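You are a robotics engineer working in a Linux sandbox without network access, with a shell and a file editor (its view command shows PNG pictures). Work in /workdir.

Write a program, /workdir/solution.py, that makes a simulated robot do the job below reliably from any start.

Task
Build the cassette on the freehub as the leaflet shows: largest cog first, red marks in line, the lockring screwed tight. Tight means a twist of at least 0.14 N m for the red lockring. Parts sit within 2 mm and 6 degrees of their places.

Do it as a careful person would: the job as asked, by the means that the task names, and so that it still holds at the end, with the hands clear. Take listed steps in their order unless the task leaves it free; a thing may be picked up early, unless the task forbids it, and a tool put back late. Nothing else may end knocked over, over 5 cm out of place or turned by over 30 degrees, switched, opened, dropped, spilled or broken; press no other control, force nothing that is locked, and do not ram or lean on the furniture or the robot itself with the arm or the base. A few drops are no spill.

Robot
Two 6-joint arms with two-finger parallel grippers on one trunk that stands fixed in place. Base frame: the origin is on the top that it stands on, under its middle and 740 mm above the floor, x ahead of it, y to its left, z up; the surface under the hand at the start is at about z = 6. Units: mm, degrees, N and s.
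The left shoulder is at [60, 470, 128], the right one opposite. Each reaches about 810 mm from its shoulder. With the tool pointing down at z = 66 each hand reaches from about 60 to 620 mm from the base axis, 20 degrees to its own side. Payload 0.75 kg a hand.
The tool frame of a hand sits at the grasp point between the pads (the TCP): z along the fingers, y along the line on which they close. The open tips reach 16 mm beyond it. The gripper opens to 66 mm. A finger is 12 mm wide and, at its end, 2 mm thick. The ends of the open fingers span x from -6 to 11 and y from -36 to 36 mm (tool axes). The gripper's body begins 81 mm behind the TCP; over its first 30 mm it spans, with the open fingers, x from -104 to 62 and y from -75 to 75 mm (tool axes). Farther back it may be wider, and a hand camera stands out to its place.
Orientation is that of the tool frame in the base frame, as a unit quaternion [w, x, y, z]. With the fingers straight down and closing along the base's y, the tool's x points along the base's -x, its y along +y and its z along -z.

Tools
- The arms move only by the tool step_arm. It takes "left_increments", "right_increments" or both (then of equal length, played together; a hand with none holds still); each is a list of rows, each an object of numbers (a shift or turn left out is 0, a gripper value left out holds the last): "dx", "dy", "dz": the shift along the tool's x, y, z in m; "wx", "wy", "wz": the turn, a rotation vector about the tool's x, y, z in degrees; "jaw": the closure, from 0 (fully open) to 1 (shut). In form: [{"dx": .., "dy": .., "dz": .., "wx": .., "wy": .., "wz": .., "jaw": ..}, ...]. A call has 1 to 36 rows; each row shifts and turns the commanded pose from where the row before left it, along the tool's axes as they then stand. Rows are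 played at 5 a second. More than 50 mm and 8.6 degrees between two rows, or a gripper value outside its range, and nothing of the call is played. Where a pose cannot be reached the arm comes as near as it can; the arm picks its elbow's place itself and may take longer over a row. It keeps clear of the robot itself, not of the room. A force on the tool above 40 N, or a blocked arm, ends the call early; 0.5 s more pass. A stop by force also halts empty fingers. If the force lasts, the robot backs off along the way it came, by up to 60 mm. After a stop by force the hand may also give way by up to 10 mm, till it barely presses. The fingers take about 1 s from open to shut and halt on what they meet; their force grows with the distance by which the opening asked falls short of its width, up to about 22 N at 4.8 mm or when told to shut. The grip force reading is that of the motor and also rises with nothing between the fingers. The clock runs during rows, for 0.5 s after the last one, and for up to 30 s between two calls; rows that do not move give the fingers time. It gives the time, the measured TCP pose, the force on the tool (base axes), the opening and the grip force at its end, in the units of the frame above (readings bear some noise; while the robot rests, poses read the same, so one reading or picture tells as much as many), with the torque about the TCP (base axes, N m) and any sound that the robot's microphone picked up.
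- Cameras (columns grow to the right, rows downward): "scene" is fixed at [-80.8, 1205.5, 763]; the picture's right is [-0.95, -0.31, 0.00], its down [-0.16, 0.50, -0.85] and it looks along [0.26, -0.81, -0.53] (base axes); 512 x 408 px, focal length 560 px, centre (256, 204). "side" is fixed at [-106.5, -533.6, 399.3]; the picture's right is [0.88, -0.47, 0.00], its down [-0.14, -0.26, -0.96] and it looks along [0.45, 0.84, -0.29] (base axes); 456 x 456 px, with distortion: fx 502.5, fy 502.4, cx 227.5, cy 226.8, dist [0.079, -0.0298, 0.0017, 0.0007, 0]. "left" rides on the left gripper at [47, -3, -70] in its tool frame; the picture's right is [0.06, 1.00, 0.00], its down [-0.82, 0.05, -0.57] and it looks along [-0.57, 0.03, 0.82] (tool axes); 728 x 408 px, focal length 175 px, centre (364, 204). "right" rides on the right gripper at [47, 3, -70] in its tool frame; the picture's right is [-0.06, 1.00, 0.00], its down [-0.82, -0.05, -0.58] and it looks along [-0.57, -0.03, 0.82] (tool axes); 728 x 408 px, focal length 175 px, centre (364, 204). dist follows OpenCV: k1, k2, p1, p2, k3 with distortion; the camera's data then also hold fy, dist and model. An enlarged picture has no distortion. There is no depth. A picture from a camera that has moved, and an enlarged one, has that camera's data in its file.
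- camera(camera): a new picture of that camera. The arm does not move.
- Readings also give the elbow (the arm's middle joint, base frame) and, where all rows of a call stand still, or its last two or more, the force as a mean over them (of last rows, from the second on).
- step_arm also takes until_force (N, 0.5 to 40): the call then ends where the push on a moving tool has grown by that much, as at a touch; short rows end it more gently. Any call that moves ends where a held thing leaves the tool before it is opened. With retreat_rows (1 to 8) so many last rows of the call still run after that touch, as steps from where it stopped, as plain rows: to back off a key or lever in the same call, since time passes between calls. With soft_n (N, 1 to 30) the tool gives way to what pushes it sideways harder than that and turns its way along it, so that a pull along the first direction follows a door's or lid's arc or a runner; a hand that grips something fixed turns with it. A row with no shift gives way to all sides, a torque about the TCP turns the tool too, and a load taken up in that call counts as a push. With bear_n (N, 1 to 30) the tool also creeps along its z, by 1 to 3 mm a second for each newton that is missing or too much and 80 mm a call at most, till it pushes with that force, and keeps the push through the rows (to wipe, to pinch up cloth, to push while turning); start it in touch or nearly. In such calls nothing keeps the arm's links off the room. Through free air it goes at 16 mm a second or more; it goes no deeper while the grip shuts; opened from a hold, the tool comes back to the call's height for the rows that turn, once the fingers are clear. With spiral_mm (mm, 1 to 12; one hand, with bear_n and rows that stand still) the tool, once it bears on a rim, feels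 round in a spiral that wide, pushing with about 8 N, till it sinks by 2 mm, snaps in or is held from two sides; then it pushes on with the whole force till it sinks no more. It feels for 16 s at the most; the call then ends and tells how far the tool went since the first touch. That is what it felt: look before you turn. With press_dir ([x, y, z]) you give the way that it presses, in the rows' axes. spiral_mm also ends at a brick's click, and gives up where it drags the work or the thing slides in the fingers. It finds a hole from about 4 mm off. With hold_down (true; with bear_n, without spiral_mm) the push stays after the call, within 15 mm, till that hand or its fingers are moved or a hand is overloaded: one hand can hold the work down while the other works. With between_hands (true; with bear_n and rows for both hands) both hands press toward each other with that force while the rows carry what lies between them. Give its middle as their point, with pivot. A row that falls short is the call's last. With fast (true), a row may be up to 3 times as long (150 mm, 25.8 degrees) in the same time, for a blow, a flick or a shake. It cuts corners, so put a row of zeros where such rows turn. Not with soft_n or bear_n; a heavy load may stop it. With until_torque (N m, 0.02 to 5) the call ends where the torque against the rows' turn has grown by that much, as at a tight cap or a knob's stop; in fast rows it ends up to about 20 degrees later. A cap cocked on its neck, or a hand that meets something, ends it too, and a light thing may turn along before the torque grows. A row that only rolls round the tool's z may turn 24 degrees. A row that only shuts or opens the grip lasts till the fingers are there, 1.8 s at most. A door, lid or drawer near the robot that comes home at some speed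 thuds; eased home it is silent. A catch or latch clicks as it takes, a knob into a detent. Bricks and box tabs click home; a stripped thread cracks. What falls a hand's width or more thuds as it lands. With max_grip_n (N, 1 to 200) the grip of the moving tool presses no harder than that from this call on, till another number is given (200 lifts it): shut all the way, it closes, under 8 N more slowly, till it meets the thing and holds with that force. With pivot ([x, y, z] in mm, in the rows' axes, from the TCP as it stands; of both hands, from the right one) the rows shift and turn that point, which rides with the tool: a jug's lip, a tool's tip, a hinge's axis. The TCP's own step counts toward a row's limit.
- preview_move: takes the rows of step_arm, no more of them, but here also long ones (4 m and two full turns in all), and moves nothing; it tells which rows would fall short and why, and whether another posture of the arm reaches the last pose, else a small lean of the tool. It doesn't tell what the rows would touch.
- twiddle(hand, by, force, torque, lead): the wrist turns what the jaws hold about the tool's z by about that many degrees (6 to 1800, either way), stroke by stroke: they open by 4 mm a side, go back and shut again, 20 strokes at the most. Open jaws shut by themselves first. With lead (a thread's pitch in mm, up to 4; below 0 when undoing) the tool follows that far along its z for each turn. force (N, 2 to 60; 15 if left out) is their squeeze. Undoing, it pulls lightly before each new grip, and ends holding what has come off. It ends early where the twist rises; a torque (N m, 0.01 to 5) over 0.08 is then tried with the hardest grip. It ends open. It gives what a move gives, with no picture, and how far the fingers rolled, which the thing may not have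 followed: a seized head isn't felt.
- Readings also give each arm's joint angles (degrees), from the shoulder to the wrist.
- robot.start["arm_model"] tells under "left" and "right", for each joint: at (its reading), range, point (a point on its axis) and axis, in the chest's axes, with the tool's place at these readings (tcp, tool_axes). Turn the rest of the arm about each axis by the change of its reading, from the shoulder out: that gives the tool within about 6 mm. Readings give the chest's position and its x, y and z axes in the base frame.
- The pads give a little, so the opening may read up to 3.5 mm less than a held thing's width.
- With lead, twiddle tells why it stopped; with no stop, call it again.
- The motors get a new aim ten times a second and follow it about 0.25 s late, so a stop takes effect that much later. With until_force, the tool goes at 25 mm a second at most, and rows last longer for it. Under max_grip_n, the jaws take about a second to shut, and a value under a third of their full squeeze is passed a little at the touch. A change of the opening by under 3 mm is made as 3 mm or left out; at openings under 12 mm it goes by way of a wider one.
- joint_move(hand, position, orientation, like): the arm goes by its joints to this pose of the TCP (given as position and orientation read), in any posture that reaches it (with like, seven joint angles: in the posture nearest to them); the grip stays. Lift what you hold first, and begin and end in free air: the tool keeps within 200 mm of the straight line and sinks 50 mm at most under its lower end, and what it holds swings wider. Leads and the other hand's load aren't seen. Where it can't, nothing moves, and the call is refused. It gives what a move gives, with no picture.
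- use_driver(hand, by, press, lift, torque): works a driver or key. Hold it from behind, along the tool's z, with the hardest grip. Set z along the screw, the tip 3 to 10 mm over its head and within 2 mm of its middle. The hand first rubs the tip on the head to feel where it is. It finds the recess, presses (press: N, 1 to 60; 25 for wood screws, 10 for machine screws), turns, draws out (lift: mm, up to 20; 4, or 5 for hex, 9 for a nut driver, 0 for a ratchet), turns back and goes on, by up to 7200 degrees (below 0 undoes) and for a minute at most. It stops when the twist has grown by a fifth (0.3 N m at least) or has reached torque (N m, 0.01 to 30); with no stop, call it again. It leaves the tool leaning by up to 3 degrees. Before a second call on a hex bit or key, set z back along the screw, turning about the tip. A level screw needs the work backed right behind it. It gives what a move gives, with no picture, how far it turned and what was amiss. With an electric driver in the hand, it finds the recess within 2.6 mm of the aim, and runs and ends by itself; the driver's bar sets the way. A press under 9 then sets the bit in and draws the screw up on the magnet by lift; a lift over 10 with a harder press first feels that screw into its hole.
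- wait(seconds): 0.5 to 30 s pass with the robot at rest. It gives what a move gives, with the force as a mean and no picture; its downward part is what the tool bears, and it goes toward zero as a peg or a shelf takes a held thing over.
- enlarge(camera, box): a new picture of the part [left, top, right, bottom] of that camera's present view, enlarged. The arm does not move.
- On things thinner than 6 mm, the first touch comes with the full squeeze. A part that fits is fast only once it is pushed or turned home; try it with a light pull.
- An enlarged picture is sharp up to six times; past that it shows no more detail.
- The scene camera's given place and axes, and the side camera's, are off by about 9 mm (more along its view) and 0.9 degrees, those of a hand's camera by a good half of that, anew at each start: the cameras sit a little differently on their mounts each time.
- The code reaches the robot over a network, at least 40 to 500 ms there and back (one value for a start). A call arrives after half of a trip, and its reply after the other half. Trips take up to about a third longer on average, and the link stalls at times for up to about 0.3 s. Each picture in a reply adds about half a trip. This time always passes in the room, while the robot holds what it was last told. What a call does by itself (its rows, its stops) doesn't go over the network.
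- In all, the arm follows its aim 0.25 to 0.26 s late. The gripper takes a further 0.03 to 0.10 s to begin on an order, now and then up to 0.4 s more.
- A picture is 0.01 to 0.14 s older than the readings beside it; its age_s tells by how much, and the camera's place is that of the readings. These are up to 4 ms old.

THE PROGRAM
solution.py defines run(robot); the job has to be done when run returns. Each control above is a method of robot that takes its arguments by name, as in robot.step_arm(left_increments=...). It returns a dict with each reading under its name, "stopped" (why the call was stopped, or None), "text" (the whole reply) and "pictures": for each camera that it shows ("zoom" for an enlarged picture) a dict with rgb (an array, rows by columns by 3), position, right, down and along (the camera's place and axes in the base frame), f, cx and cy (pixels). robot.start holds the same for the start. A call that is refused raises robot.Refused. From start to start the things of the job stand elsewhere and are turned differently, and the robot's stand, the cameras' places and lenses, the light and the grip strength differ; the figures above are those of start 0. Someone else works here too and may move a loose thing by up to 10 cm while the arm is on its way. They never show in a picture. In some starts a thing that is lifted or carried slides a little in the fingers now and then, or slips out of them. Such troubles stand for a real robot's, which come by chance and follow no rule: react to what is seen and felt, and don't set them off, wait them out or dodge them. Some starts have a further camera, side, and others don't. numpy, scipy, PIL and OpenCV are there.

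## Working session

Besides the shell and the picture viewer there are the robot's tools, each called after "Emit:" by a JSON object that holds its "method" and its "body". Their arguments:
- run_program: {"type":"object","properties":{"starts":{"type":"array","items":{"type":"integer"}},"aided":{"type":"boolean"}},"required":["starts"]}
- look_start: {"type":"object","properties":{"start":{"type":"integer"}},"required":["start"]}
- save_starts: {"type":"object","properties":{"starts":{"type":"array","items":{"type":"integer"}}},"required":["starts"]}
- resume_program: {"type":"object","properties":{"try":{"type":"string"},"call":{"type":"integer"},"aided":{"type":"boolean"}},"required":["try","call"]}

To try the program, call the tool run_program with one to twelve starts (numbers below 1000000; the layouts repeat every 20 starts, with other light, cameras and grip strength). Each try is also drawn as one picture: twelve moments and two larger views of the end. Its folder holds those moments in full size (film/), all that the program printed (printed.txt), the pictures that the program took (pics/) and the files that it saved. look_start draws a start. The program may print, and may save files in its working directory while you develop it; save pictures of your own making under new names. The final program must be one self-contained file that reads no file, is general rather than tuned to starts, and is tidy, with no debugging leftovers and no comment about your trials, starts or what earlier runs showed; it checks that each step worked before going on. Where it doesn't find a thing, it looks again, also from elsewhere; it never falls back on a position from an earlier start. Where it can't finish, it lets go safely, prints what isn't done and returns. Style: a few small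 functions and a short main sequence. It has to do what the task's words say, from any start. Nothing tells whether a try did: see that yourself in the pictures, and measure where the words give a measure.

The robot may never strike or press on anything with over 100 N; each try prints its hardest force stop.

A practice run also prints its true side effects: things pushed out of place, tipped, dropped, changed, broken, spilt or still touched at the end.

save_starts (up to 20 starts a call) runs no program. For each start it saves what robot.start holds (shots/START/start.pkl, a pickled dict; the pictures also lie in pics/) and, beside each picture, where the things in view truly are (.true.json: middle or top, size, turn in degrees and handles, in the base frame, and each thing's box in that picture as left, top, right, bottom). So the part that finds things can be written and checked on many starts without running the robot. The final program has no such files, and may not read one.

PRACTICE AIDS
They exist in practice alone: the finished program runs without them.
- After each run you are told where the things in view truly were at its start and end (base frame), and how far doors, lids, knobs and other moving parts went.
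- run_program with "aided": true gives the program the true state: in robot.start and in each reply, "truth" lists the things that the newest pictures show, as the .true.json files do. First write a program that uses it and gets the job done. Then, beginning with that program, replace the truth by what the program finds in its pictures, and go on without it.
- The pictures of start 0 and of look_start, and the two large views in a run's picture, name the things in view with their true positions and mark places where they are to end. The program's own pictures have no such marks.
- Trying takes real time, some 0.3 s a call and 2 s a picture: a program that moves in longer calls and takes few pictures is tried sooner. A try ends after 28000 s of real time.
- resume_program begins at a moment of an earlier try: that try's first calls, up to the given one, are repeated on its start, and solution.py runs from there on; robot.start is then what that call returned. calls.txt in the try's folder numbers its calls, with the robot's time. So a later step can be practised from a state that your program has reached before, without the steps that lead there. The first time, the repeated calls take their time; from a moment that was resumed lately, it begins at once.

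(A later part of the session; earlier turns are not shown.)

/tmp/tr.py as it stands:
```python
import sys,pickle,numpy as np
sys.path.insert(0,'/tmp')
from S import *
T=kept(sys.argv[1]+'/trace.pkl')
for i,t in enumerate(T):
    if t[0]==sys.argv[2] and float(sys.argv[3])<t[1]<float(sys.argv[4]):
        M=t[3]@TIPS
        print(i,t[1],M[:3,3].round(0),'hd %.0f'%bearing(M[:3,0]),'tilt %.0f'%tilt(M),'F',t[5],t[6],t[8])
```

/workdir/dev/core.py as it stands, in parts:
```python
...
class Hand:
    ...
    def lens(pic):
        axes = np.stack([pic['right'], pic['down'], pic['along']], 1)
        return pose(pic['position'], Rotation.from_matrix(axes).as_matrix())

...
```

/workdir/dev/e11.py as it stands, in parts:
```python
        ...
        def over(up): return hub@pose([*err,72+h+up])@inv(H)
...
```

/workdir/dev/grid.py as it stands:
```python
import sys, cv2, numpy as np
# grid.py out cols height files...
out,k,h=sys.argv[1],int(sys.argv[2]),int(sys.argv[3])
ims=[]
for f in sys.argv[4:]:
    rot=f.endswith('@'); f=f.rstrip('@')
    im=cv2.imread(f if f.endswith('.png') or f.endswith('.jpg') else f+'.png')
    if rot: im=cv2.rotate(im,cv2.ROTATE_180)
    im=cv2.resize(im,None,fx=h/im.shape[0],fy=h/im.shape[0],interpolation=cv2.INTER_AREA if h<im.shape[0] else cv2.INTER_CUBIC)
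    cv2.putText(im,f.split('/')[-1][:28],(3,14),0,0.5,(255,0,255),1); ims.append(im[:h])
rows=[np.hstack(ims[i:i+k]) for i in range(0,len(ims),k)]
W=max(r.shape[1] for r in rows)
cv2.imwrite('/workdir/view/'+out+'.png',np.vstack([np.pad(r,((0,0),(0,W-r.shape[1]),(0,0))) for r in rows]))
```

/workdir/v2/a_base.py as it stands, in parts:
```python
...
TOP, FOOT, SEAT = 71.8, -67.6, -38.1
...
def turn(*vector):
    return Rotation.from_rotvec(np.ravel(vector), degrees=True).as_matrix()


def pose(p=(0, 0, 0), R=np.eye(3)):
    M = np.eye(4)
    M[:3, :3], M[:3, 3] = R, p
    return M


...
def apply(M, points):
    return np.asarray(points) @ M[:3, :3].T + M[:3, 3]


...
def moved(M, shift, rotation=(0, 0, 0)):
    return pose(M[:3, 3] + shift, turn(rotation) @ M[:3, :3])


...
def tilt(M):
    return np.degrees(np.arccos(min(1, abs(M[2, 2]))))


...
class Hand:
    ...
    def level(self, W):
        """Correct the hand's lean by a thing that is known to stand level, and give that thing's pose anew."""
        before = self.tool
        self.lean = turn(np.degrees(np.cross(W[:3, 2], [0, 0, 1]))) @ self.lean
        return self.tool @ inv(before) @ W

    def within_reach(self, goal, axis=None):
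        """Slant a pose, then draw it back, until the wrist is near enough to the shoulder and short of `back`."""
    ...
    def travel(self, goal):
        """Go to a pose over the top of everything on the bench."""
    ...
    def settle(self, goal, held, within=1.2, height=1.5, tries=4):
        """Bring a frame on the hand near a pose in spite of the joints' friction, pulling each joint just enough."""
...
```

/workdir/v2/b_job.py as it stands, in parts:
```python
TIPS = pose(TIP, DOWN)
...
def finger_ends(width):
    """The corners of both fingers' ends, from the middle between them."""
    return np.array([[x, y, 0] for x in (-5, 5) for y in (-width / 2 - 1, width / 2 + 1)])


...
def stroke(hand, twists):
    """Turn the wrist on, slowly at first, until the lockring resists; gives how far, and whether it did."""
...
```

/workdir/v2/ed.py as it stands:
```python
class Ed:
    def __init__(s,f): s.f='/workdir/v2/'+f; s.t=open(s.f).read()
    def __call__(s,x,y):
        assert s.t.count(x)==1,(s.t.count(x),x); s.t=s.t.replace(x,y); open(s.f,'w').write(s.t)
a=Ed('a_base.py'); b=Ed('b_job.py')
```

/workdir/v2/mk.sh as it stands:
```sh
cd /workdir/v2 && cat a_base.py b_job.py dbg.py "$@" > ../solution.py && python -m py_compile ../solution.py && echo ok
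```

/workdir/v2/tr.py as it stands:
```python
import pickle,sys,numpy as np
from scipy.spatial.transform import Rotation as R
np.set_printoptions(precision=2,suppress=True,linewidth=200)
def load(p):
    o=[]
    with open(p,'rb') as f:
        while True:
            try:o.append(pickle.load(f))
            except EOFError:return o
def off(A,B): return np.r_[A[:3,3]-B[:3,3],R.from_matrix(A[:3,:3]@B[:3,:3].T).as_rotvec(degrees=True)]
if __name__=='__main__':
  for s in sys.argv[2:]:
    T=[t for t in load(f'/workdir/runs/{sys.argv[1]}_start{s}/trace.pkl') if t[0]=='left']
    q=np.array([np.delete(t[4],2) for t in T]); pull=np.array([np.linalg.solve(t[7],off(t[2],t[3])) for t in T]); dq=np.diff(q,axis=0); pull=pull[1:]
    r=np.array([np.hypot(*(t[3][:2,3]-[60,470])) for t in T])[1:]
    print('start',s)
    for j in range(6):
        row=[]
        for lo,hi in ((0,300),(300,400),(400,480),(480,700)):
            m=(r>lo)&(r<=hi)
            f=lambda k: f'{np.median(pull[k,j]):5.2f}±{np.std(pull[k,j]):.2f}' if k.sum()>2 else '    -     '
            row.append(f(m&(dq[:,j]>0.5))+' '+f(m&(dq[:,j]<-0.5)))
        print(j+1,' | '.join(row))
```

```bash
cd /workdir; for s in 11 14 15 16 18 26; do echo "== $s"; awk '/^lockring/{on=1} on' runs/044_start$s/log.txt | grep -vE "scan.*\] 0(\.[0-3][0-9]*)? |   held|   hub|  hub" | sed -E 's/ +/ /g; s/\[ /[/g; s/(\[[-0-9.]+ [-0-9.]+ [-0-9.]+) ([-0-9.]+ [-0-9.]+) [-0-9. ]+\]/\1 \2]/g' | cut -c1-110 | head -${N:-34}; done 2>&1 | head -120
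```

```text
== 11
lockring 0 163.0 64 
 scan [601.66 -37.67 6.31 -0.93 -1.77] 1.0 #27
 found [606.23 -46.21 -0.16 1.79 -1.45] 0.89 #28
 near [612.53 -45.55 4.09 -2.46 7.2] 0 grip [0. 0. -0. 13.11 -37.28] #29
 found [601.43 -70.01 4.13 6.31 45.41] 0 #30
 scan [548.27 -33.63 7.83 -0.32 0.16] 1.02 #31
 found [554.31 -39.31 -0.88 1.34 0.92] 0.83 #32
 near [553.47 -44.16 4.29 1.92 -0.65] 0.92 grip [0. 0. -0. 1.69 -35.71] 
 near [553.29 -45.04 4.95 2.09 -1.67] 0.86 grip [0. 0. -0. 1.69 -35.71] #33
 down True 7 [0.23 -0.61 -0.33] [2.2 3.4 3.7] 
 lifted [5.67 -0.29 4.76 -1.74 36.47] 0.98 37.4 #34
 set down [296.25 23.69 41.24 0.11 -0.43] [4.3 7.8 -6.3] 37.4 
 found [267.48 34.5 24.56 18.85 31.41] 0.45 #35
 scan [265.39 39.41 19.82 21.21 -3.44] 0.68 #39
 found [264.38 36.46 23.87 -17.27 -46.8] 1.01 #40
 near [264.45 37.85 23.89 -17.2 -46.45] 1.02 grip [0. 0. 0. 11.01 48.86] 
 near [264.69 37.01 24.14 -17.23 -46.72] 1.05 grip [0. 0. 0. 11.01 48.86] #41
 down True 8 [-0.75 -0.25 -0.13] [-5.4 11.6 0.5] 
 lifted [-6.79 0.22 5.67 -10.17 -49.58] 0.96 37.4 #42
 RELEASE lockring [0.2 0.11 0.6 0.09 0.56] up -2 tool [-3.29 49.63 9.54] 3 
 LOCK [0.5 0.04 9.22 8.18 -6.07] 0.98 #45
lockring 1 374.2 148 
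 near [306.57 211.88 81. 7.9 -7.18] 1.09 grip [0. 0. 0. -5.03 9.23] 
 near [306.63 211.99 81.16 8.05 -7.42] 1.09 grip [0. 0. 0. -5.03 9.23] #46
 down False 8 [0.37 -1.99 0.78] [3.4 -2.8 -1. ] 
 lifted [-2.38 -0.05 9.03 4.71 -8.18] 0.97 38.1 #47
 RELEASE lockring [0.06 0.14 3.18 0.12 -0.33] up -2 tool [-0.21 12.23 1.37] 7 
 LOCK [1.18 0.62 8.92 1.34 -9.42] 0.84 #50
lockring 2 942.1 377 
 near [307.21 212.39 80.84 1.58 -10.47] 1.12 grip [0. 0. 0. -0.47 9.51] 
 near [306.76 212.3 81.28 1.76 -10.13] 1.09 grip [0. 0. 0. -0.47 9.51] #51
 down False 8 [0.67 0.25 -2.53] [-2.8 4. -1.4] 
 lifted [-0.51 0.1 5.67 0.21 -9.3] 0.99 37.4 #52
 RELEASE lockring [-0.99 -0.02 2.39 0.69 -0.44] up -2 tool [0. 14.17 2.33] 7 
== 14
lockring 0 152.9 64 
 scan [540.75 -46.85 3.03 0.06 -0.89] 0.95 #27
 found [537.36 -43.69 5.99 0.43 -0.69] 1.03 #28
 near [536.87 -44.25 9.01 0.44 -0.58] 0.86 grip [0. 0. 0. 2.25 -29.2] 
 near [536.82 -44.34 8.97 0.41 -0.77] 0.83 grip [0. 0. 0. 2.25 -29.2] #29
 down True 7 [0.85 0.31 0.18] [-13.4 -15.4 4.6] 
 lifted [5.22 0. 6.12 -2.51 29.37] 1.02 37.3 #30
 set down [293.39 30.87 34.77 -0.14 0.06] [-4.5 -9.9 6.3] 37.3 
 found [293.82 31.58 27.7 -0.63 -0.37] 1.02 #31
 near [293.56 31.97 29.51 0.09 0.24] 1.11 grip [0. 0. 0. 0.63 0.37] 
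 near [293.44 31.99 29.65 0.36 0.39] 1.1 grip [0. 0. 0. 0.63 0.37] #32
 down True 8 [-0.41 -0.58 0.49] [10.1 -16.4 -3.1] 
 lifted [-1.01 0.05 9.08 -0.97 -0.51] 0.89 37.5 #33
 RELEASE lockring [-0.17 -0.38 -0.08 -0.08 1.51] up -2 tool [-0.96 2.07 -2.66] 6 
 LOCK [1.24 -0.09 6.16 0.08 -0.19] 0.96 #36
 stroke [310.83 217.43 77.07 -0.24 0.49] 0.97 37.5 False 276 [-0.01 0.06 0.04 0. 0.04] 26.4 [] #37
 stroke [310.83 217.48 76.26 0.1 0.63] 0.92 37.5 False 276 [0.02 0.05 0.07 0.07 -0.03] 26.3 [] #38
 stroke [310.86 217.32 75.46 -0.28 0.57] 0.88 37.8 False 276 [-0.04 0.08 0.03 0.02 0.13] 27.4 [] #39
 STOP left stopped in row 6 (left hand): the torque grew by the amount asked; the commanded pose is now the me
 stroke [310.79 217.52 74.48 0.02 0.68] 0.92 37.5 True 271 [0.14 0.08 0.03 0.08 0.02] 25.4 ['stopped in row 6 
 STOP left stopped in row 3 (left hand): the torque grew by the amount asked; the commanded pose is now the me
 stroke [310.93 217.38 73.8 -0.11 0.59] 0.89 37.5 True 2 [0.08 0.03 0.08 0.02 0.09] 27.0 ['stopped in row 3 (l
 LOCK [2.09 0.46 3.34 -0.16 0.43] 0.97 #42
DONE 831.4 375 
== 15
lockring 0 164.6 65 
 scan [490.41 -40.25 8.23 -1.76 -1.91] 0.89 #19
 found [492.36 -33.14 15.09 -0.55 0.42] 0.96 #20
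 near [493.09 -33.02 15.43 -0.04 -0.26] 0.87 grip [0. 0. 0. 4.36 -15.21] 
 near [492.91 -32.94 16.05 0.04 -0.19] 0.9 grip [0. 0. 0. 4.36 -15.21] #21
 down False 7 [0.44 -0.65 -3.41] [-4.5 -5.7 2.4] 
 lifted [0.63 -0.1 3.78 -4.77 15.27] 0.9 37.4 #22
 set down [289.29 34.28 32.96 -0.18 -0.04] [-5.6 -13. 4.2] 37.4 
 found [285.05 23.39 32.09 0.31 0.53] 1.02 #23
 near [285.15 24.25 34.14 1.06 1.31] 1.1 grip [0. 0. 0. -0.31 -0.53] 
 near [285.46 23.68 34.27 1.15 1.27] 1.06 grip [0. 0. 0. -0.31 -0.53] #24
 down False 8 [0.6 -1.48 0.11] [0.4 0.1 -0.1] 
 lifted [1.71 0.14 9.03 0.21 1.37] 1.05 37.7 #25
 RELEASE lockring [-0.4 -0.16 -0.05 1.32 0.03] up -2 tool [0.57 -0.63 3.17] 3 
 LOCK [1.34 -0.17 6.03 0.07 -0.22] 1.0 #28
 stroke [303.81 208.62 78.87 0.29 -0.24] 0.95 37.3 False 276 [0.13 0.11 0.04 0.06 -0.04] 33.0 [] #29
 stroke [304.05 208.64 78.04 0.94 0.09] 0.96 37.5 False 275 [0.08 0.09 0.16 0.1 0.] 33.2 [] #30
 stroke [303.93 208.59 77.51 0.38 -0.21] 0.94 37.8 False 275 [-0.03 0.01 0.1 0.1 0.12] 32.6 [] #31
 STOP left stopped in row 5 (left hand): the torque grew by the amount asked; the commanded pose is now the me
 stroke [303.79 208.59 76.77 0.63 -0.11] 0.94 37.4 True 270 [0.04 0.22 -0.01 0.05 0.06] 31.1 ['stopped in row 
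 STOP left stopped in row 3 (left hand): the torque grew by the amount asked; the commanded pose is now the me
 stroke [303.94 208.77 76.27 0.51 -0.08] 0.93 37.4 True 2 [0.22 -0.01 0.05 0.06 0.05] 33.3 ['stopped in row 3 
 LOCK [1.24 -0.11 3.53 -0.04 0.07] 1.0 #34
DONE 507.2 241 
== 16
lockring 0 230.7 104 
 scan [546.44 -54.42 5.49 -0.91 -0.22] 0.94 #26
 found [544.28 -58.5 5.14 0.31 -0.08] 1.05 #27
 near [544.44 -59.37 8.48 0.24 -1.16] 0.84 grip [-0. 0. 0. -0.3 -32.92] 
 near [545.87 -59.41 8.39 0.31 -0.28] 0.88 grip [-0. 0. 0. -0.3 -32.92] #28
 down True 7 [-0.01 -0.04 -0.11] [-12.1 -14.7 2.7] 
 lifted [3.95 -0.12 6.66 0.15 32.97] 0.94 38.1 #29
 set down [295.27 26.13 34.68 0.33 0.01] [-2.4 -2.8 3.2] 38.1 
 found [291.5 30.37 32.69 -0.19 -0.71] 1.02 #30
 near [291.29 30.06 34.51 0.65 0.19] 1.02 grip [0. 0. -0. 0.19 0.71] 
 near [291.18 30.09 34.83 0.62 0.47] 1.01 grip [0. 0. -0. 0.19 0.71] #31
 down False 8 [2.05 -0.17 0.91] [-2.2 4.1 -1.7] 
 lifted [2.1 0.02 9.85 -0.62 -0.67] 1.1 38.1 #32
 RELEASE lockring [-0.42 0.08 -0.8 0.08 0.4] up -2 tool [-0.11 2. 1.73] 2 
 LOCK [1.82 0.07 6.3 0.09 -0.26] 1.01 #35
 stroke [309.37 215.86 79.09 -0.41 -0.16] 0.94 38.1 False 275 [0.1 0.1 0.03 0.03 0.04] 20.9 [] #36
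 stroke [309.3 215.95 78.59 -0.38 -0.23] 0.87 37.3 False 276 [0.09 0.03 0.01 0.08 0.06] 21.4 [] #37
 stroke [309.49 216.01 77.44 -0.14 -0.14] 0.9 37.8 False 275 [0.12 0.07 0.02 0.05 0.07] 20.7 [] #38
 stroke [309.29 215.91 76.75 -0.19 -0.2] 0.87 37.3 True 275 [0.1 0.04 0.05 0.01 0.1] 19.2 [] #39
 STOP left stopped in row 5 (left hand): the torque grew by the amount asked; the commanded pose is now the me
 stroke [309.34 215.8 75.99 -0.17 -0.16] 0.9 26.7 False 54 [0.05 0.01 0.1 0.11 0.24] 7.6 ['stopped in row 5 (l
 stroke [309.37 215.93 76.26 -0.49 -0.19] 0.92 37.5 True 22 [0.01 0.1 0.11 0.24 0.13] 21.1 [] #41
 stroke [309.37 215.91 76.45 -0.28 -0.13] 0.91 34.0 True 64 [0.11 0.24 0.13 0.01 0.21] 21.0 [] #42
 stroke [309.19 215.76 76.2 -0.12 -0.3] 0.88 8.9 False 66 [0.13 0.01 0.21 0.19 0.35] 19.5 [] #43
 STOP left stopped in row 2 (left hand): the held thing left the tool; the commanded pose is now the measured 
 STOP left stopped in row 8 (left hand): the torque grew by the amount asked; the commanded pose is now the me
 stroke [309.17 215.73 76.33 -0.5 -0.06] 0.96 37.5 True 18 [0.01 0.21 0.19 0.35 0.19] 21.0 ['stopped in row 8 
 STOP left stopped in row 10 (left hand): the torque grew by the amount asked; the commanded pose is now the m
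 stroke [309.27 215.72 76.37 -0.2 -0.16] 0.9 37.5 True 22 [0.21 0.19 0.35 0.19 0.12] 21.1 ['stopped in row 10 
 LOCK [1.51 -0.15 3.52 0.19 -0.07] 1.02 #46
DONE 590.6 303 
== 18
lockring 0 122.3 46 
 scan [471.21 -94.24 2.95 12.11 1.35] 0.72 #18
```

```bash
cd /workdir; cat > v2/sh.sh <<'E'
# sh.sh run start from-regex n : short log
awk -v re="$3" '$0~re{on=1} on' /workdir/runs/$1_start$2/log.txt | grep -vE "scan.*\] 0(\.[0-3][0-9]*)? |   held|  hub" | sed -E 's/ +/ /g; s/\[ /[/g; s/(\.[0-9])[0-9]+([] ])/\1\2/g; s/ grip \[.*\]//; s/stopped in row/row/; s/the commanded pose is now the measured one//' | cut -c1-${5:-100} | head -$4
E
sh v2/sh.sh 044 18 ^lockring 16; sh v2/sh.sh 044 26 ^lockring 12; python /tmp/tr.py runs/044_start18 right 100 999 | awk 'NR%2==0' | cut -c1-70
```

```text
lockring 0 122.3 46 
 scan [471.2 -94.2 2.9 12.1 1.3 -0.1] 0.7 #18
 found [464.6 -88.7 10.8 20.5 -2.0 -0.5] 0.8 #19
 near [465.5 -88. 13.1 20.1 -2.8 -0.7] 0.8 
 near [466.5 -91.4 13. 20.5 -2.4 -0.3] 0.8 #20
 down False 7 [1.7 0.0 -1.5] [-11.5 -9.9 0.3] 
 lifted [1.3 -0.8 5.3 11.1 10.8 -0.9] 0.7 38.0 #21
 STOP right row 13 (right hand): the held thing left the tool;  [290.8, 25.2, 120.2] 
 set down [294.2 22.9 33.9 0.0 0.1 59.9] [2.5 5.3 -4.8] 0.0 
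 found [312.7 -10.9 11.7 -0.8 -0.3 0. ] 1.0 #22
 near [312.0 -10.0 13.9 0.1 0.0 0.0] 0.9 
 near [312.0 -9.6 14.4 0.6 -0.0 0. ] 1.0 #23
 down True 8 [0.2 -0.0 -0.3] [0.7 -0.9 -3.1] 
 lifted [-1.9 -0.0 7.2 -0.8 -2.9 79.7] 0.8 38.0 #24
 RELEASE lockring [-0.4 -0. -0.1 0.1 -0.0 0.2] up -2 tool [-0.4 2.2 -0.3] 2 
 LOCK [0.9 -0.2 6.0 0.4 -0.9 -0. ] 0.9 #27
lockring 0 155.6 52 
 scan [582.7 -36.6 5.5 -0.8 -1.8 -0. ] 0.9 #26
 found [591.6 -45.9 -8.5 11.6 20.2 0.0] 0.6 #27
 near [593.3 -39.4 -3.9 12.1 23.0 0.2] 0.3 #28
 found [676.6 3.8 -18.5 -2.7 46.5 -2.2] 0 #29
 scan [580.5 -44.7 6.8 0.0 -1.7 -0. ] 1.0 #30
 found [584.6 -52.3 -4.8 5.2 13.4 0.2] 0.6 #31
 near [587.3 -49.1 -0.4 9.3 3.5 -0.7] 0.2 #32
 found [588.1 -68.5 -9.1 20.9 36.9 0.1] 0.3 #33
 scan [577.4 -51.9 5.9 -0.3 -2.0 0. ] 1.0 #34
 found [581.5 -59.9 -4.9 5.3 13.8 0.3 ] 0.6 #35
 near [580.2 -55.7 -8.6 -5.3 14.8 1.5] 0.3 #36
51 155.2 [465. -92.  55.] hd -2 tilt 14 F [10.4 10.6 14.5] 65.3 go
53 157.5 [473. -93.  52.] hd -2 tilt 16 F [ 7.6  4.1 27.2] 50.8 settle
55 160.5 [462. -91.  21.] hd -3 tilt 13 F [0.1 0.1 3.4] 51.3 settle
57 162.4 [463. -90.  17.] hd -3 tilt 12 F [-11.  -10.8   0.3] 51.3 set
59 164.5 [464. -88.  13.] hd -3 tilt 14 F [-2.6 -1.4  3.2] 51.3 settle
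61 166.4 [464. -88.   6.] hd -3 tilt 12 F [-12.  -11.2   1.3] 51.1 set
63 168.3 [464. -89.   8.] hd -3 tilt 13 F [-8.7 -6.1 -1.3] 50.8 settle
65 170.8 [465. -90.   8.] hd -3 tilt 13 F [-6.1 -4.2  1.4] 38.0 jaws
67 174.2 [464. -93.  28.] hd -3 tilt 11 F [ 1.3  1.4 -7.1] 38.0 push
69 179.4 [292.  23. 103.] hd 63 tilt 12 F [-1.3 -1.8 -2.2] 0.0 go
71 182.8 [291.  21.  47.] hd 63 tilt 11 F [0.4 3.2 4.7] 0.0 go
73 186.8 [292.  21.  33.] hd 63 tilt 11 F [ 6.1 16.  -2.8] 0.0 settle
75 188.9 [292.  19.  24.] hd 63 tilt 11 F [0.7 1.3 4.4] 0.0 settle
77 190.8 [292.  21.  27.] hd 63 tilt 11 F [ 0.7  1.2 -6. ] 0.0 settle
79 193.3 [295.  23.  30.] hd 63 tilt 12 F [ 0.2  1.4 -4.7] 17.9 jaws
81 196.1 [294.  24.  48.] hd 63 tilt 12 F [ 2.6  6.2 -4.7] 65.8 jaws
241 474.9 [ 294. -330.  238.] hd 0 tilt 5 F [-0.4 -0.4 -3. ] 65.8 go
```

```bash
cd /workdir; ls runs/044_start18/film; python /tmp/tr.py runs/044_start18 right 150 160 | cut -c1-80; python dev/grid.py out 4 280 runs/044_start26/027_found.jpg runs/044_start26/028_near.jpg runs/044_start26/031_found.jpg runs/044_start26/032_near.jpg runs/044_start18/019_found.jpg runs/044_start18/020_near.jpg runs/044_start18/021_lifted.jpg runs/044_start18/film/04*
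```

```text
00_0s.png
01_39s.png
02_57s.png
03_88s.png
04_113s.png
05_140s.png
06_179s.png
07_211s.png
08_269s.png
09_335s.png
10_395s.png
11_478s.png
50 153.8 [475. -94.  52.] hd -0 tilt 10 F [-0.5 -1.4  3.4] 66.0 go
51 155.2 [465. -92.  55.] hd -2 tilt 14 F [10.4 10.6 14.5] 65.3 go
52 156.5 [468. -98.  53.] hd -2 tilt 14 F [ 7.6  5.8 12. ] 50.8 jaws
53 157.5 [473. -93.  52.] hd -2 tilt 16 F [ 7.6  4.1 27.2] 50.8 settle
54 158.7 [472. -93.  53.] hd -2 tilt 16 F [4.7 5.1 4. ] 51.1 settle
```

View /workdir/view/out.png

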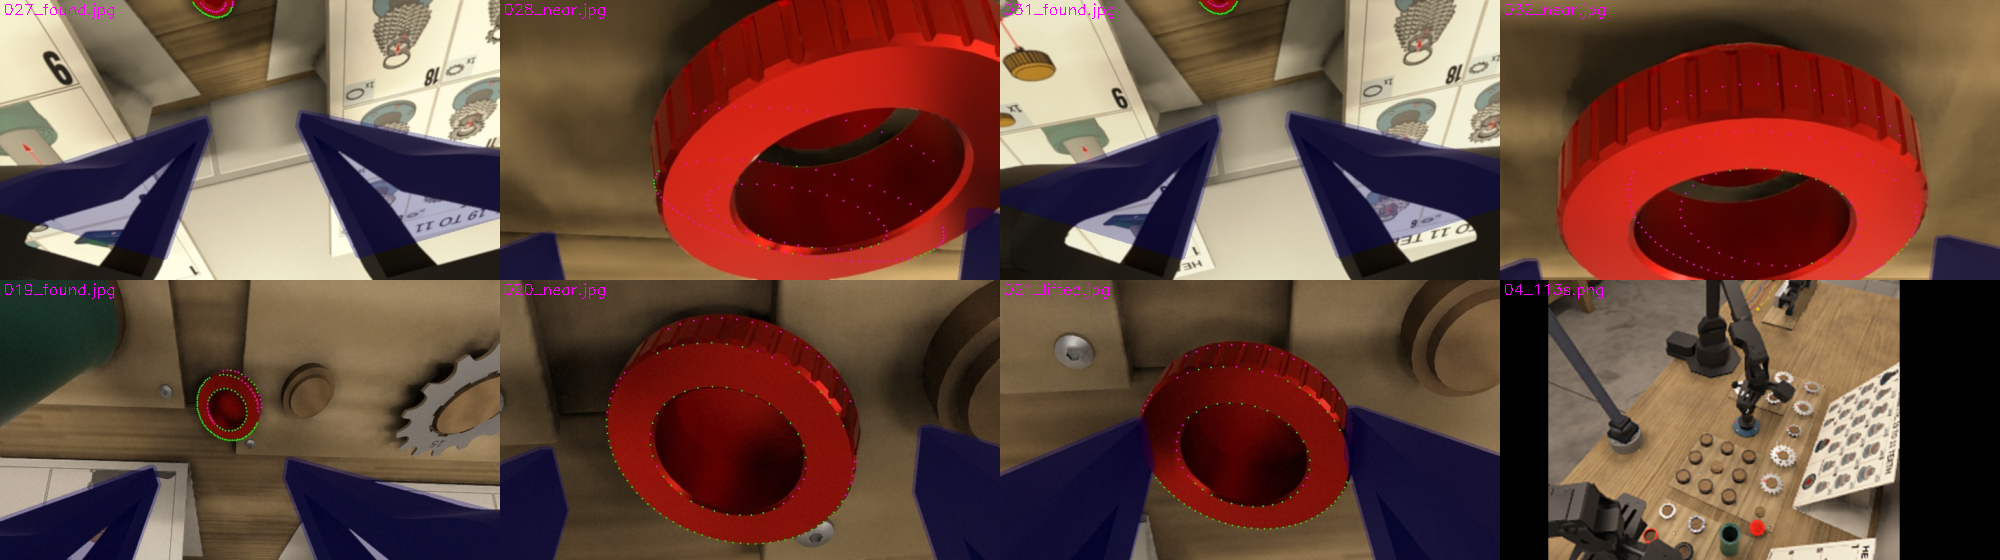

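```bash
cd /workdir/v2; python - <<'E'
from ed import *
b("""    height = max(W[2, 3], TOP * (norm(W[:2, 3] - bench.hub[:2, 3]) < 70 or W[0, 3] > bench.back + 60)) + 45
    hand.travel(pose([*W[:2, 3], height]) @ inv(TIPS))
""","""    height = max(W[2, 3], TOP * (norm(W[:2, 3] - bench.hub[:2, 3]) < 70), 45 * (W[0, 3] > bench.back)) + 45
    facing = (hand.within_reach(pose([*W[:2, 3], height]) @ inv(TIPS)) @ TIPS)[:3, :3]
    hand.travel(pose(W[:3, 3], facing) @ pose([0, 0, height - W[2, 3]]) @ inv(TIPS))
""")
b("""            ends, lens = apply(tips, finger_ends(gap)), tips @ inv(TIPS) @ hand.camera
""","""            ends = apply(tips, finger_ends(gap))
""")
b("cost += 2 * max(0, bench.edge - 55 - lens[1, 3]) + 5 * max(0, tilt(tips) - 40)","cost += 2 * bench.trespass(apply(tips, BULK)) + 5 * max(0, tilt(tips) - 40)")
b("WIDEST = 33\n","BULK = np.array([[-43, -22, 87], [-43, 22, 87], [0, -80, 77], [0, 80, 77]])\nWIDEST = 33\n")
b("""

def see_hub(""","""
    def trespass(self, points):
        \"\"\"How far points reach past the right of the pegs, where other people's things stand.\"\"\"
        return np.minimum(self.edge - 85 - points[:, 1], self.back + 20 - points[:, 0]).clip(0).sum()


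def see_hub(""")
b('''    """Show the right hand the shim's peg, on which it can later hand things over."""''','''    """Show the right hand the shim, and from that a bare place in front of the pegs where it can hand things over."""''')
b("""    bench.depot = W if seen is None else right.level(seen)
    right.back = bench.back - 15
""","""    W = W if seen is None else right.level(seen)
    bench.depot = pose([min(peg[0, 3] for peg in bench.pegs) - 90, W[1, 3], W[2, 3] - 22], turn(0, 0, 70))
    right.back = bench.back
""")
b("W = pose(bench.depot[:3, 3] + [0, 0, part.height], turn(0, 0, 60))","W = bench.depot @ pose([0, 0, part.height])")
b("hand.settle(moved(W, [0, 0, 3]), held, 1.5, 1.5)","hand.settle(moved(W, [0, 0, 2]), held, 1.5, 1.5)")
b("""            return start - hand.joints[-1], hand.gap > 30
""","""            return start - hand.joints[-1], True
""")
b("""        was_firm, (angle, firm) = firm, stroke(hand, twists)
""","""        if hand.gap < 30:
            continue
        was_firm, (angle, firm) = firm, stroke(hand, twists)
""")
b("if was_firm and firm and angle < 30 and turned > 540:","if was_firm and firm and angle < 70 and turned > 720:")
E
sh mk.sh
```

```text
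ok
```

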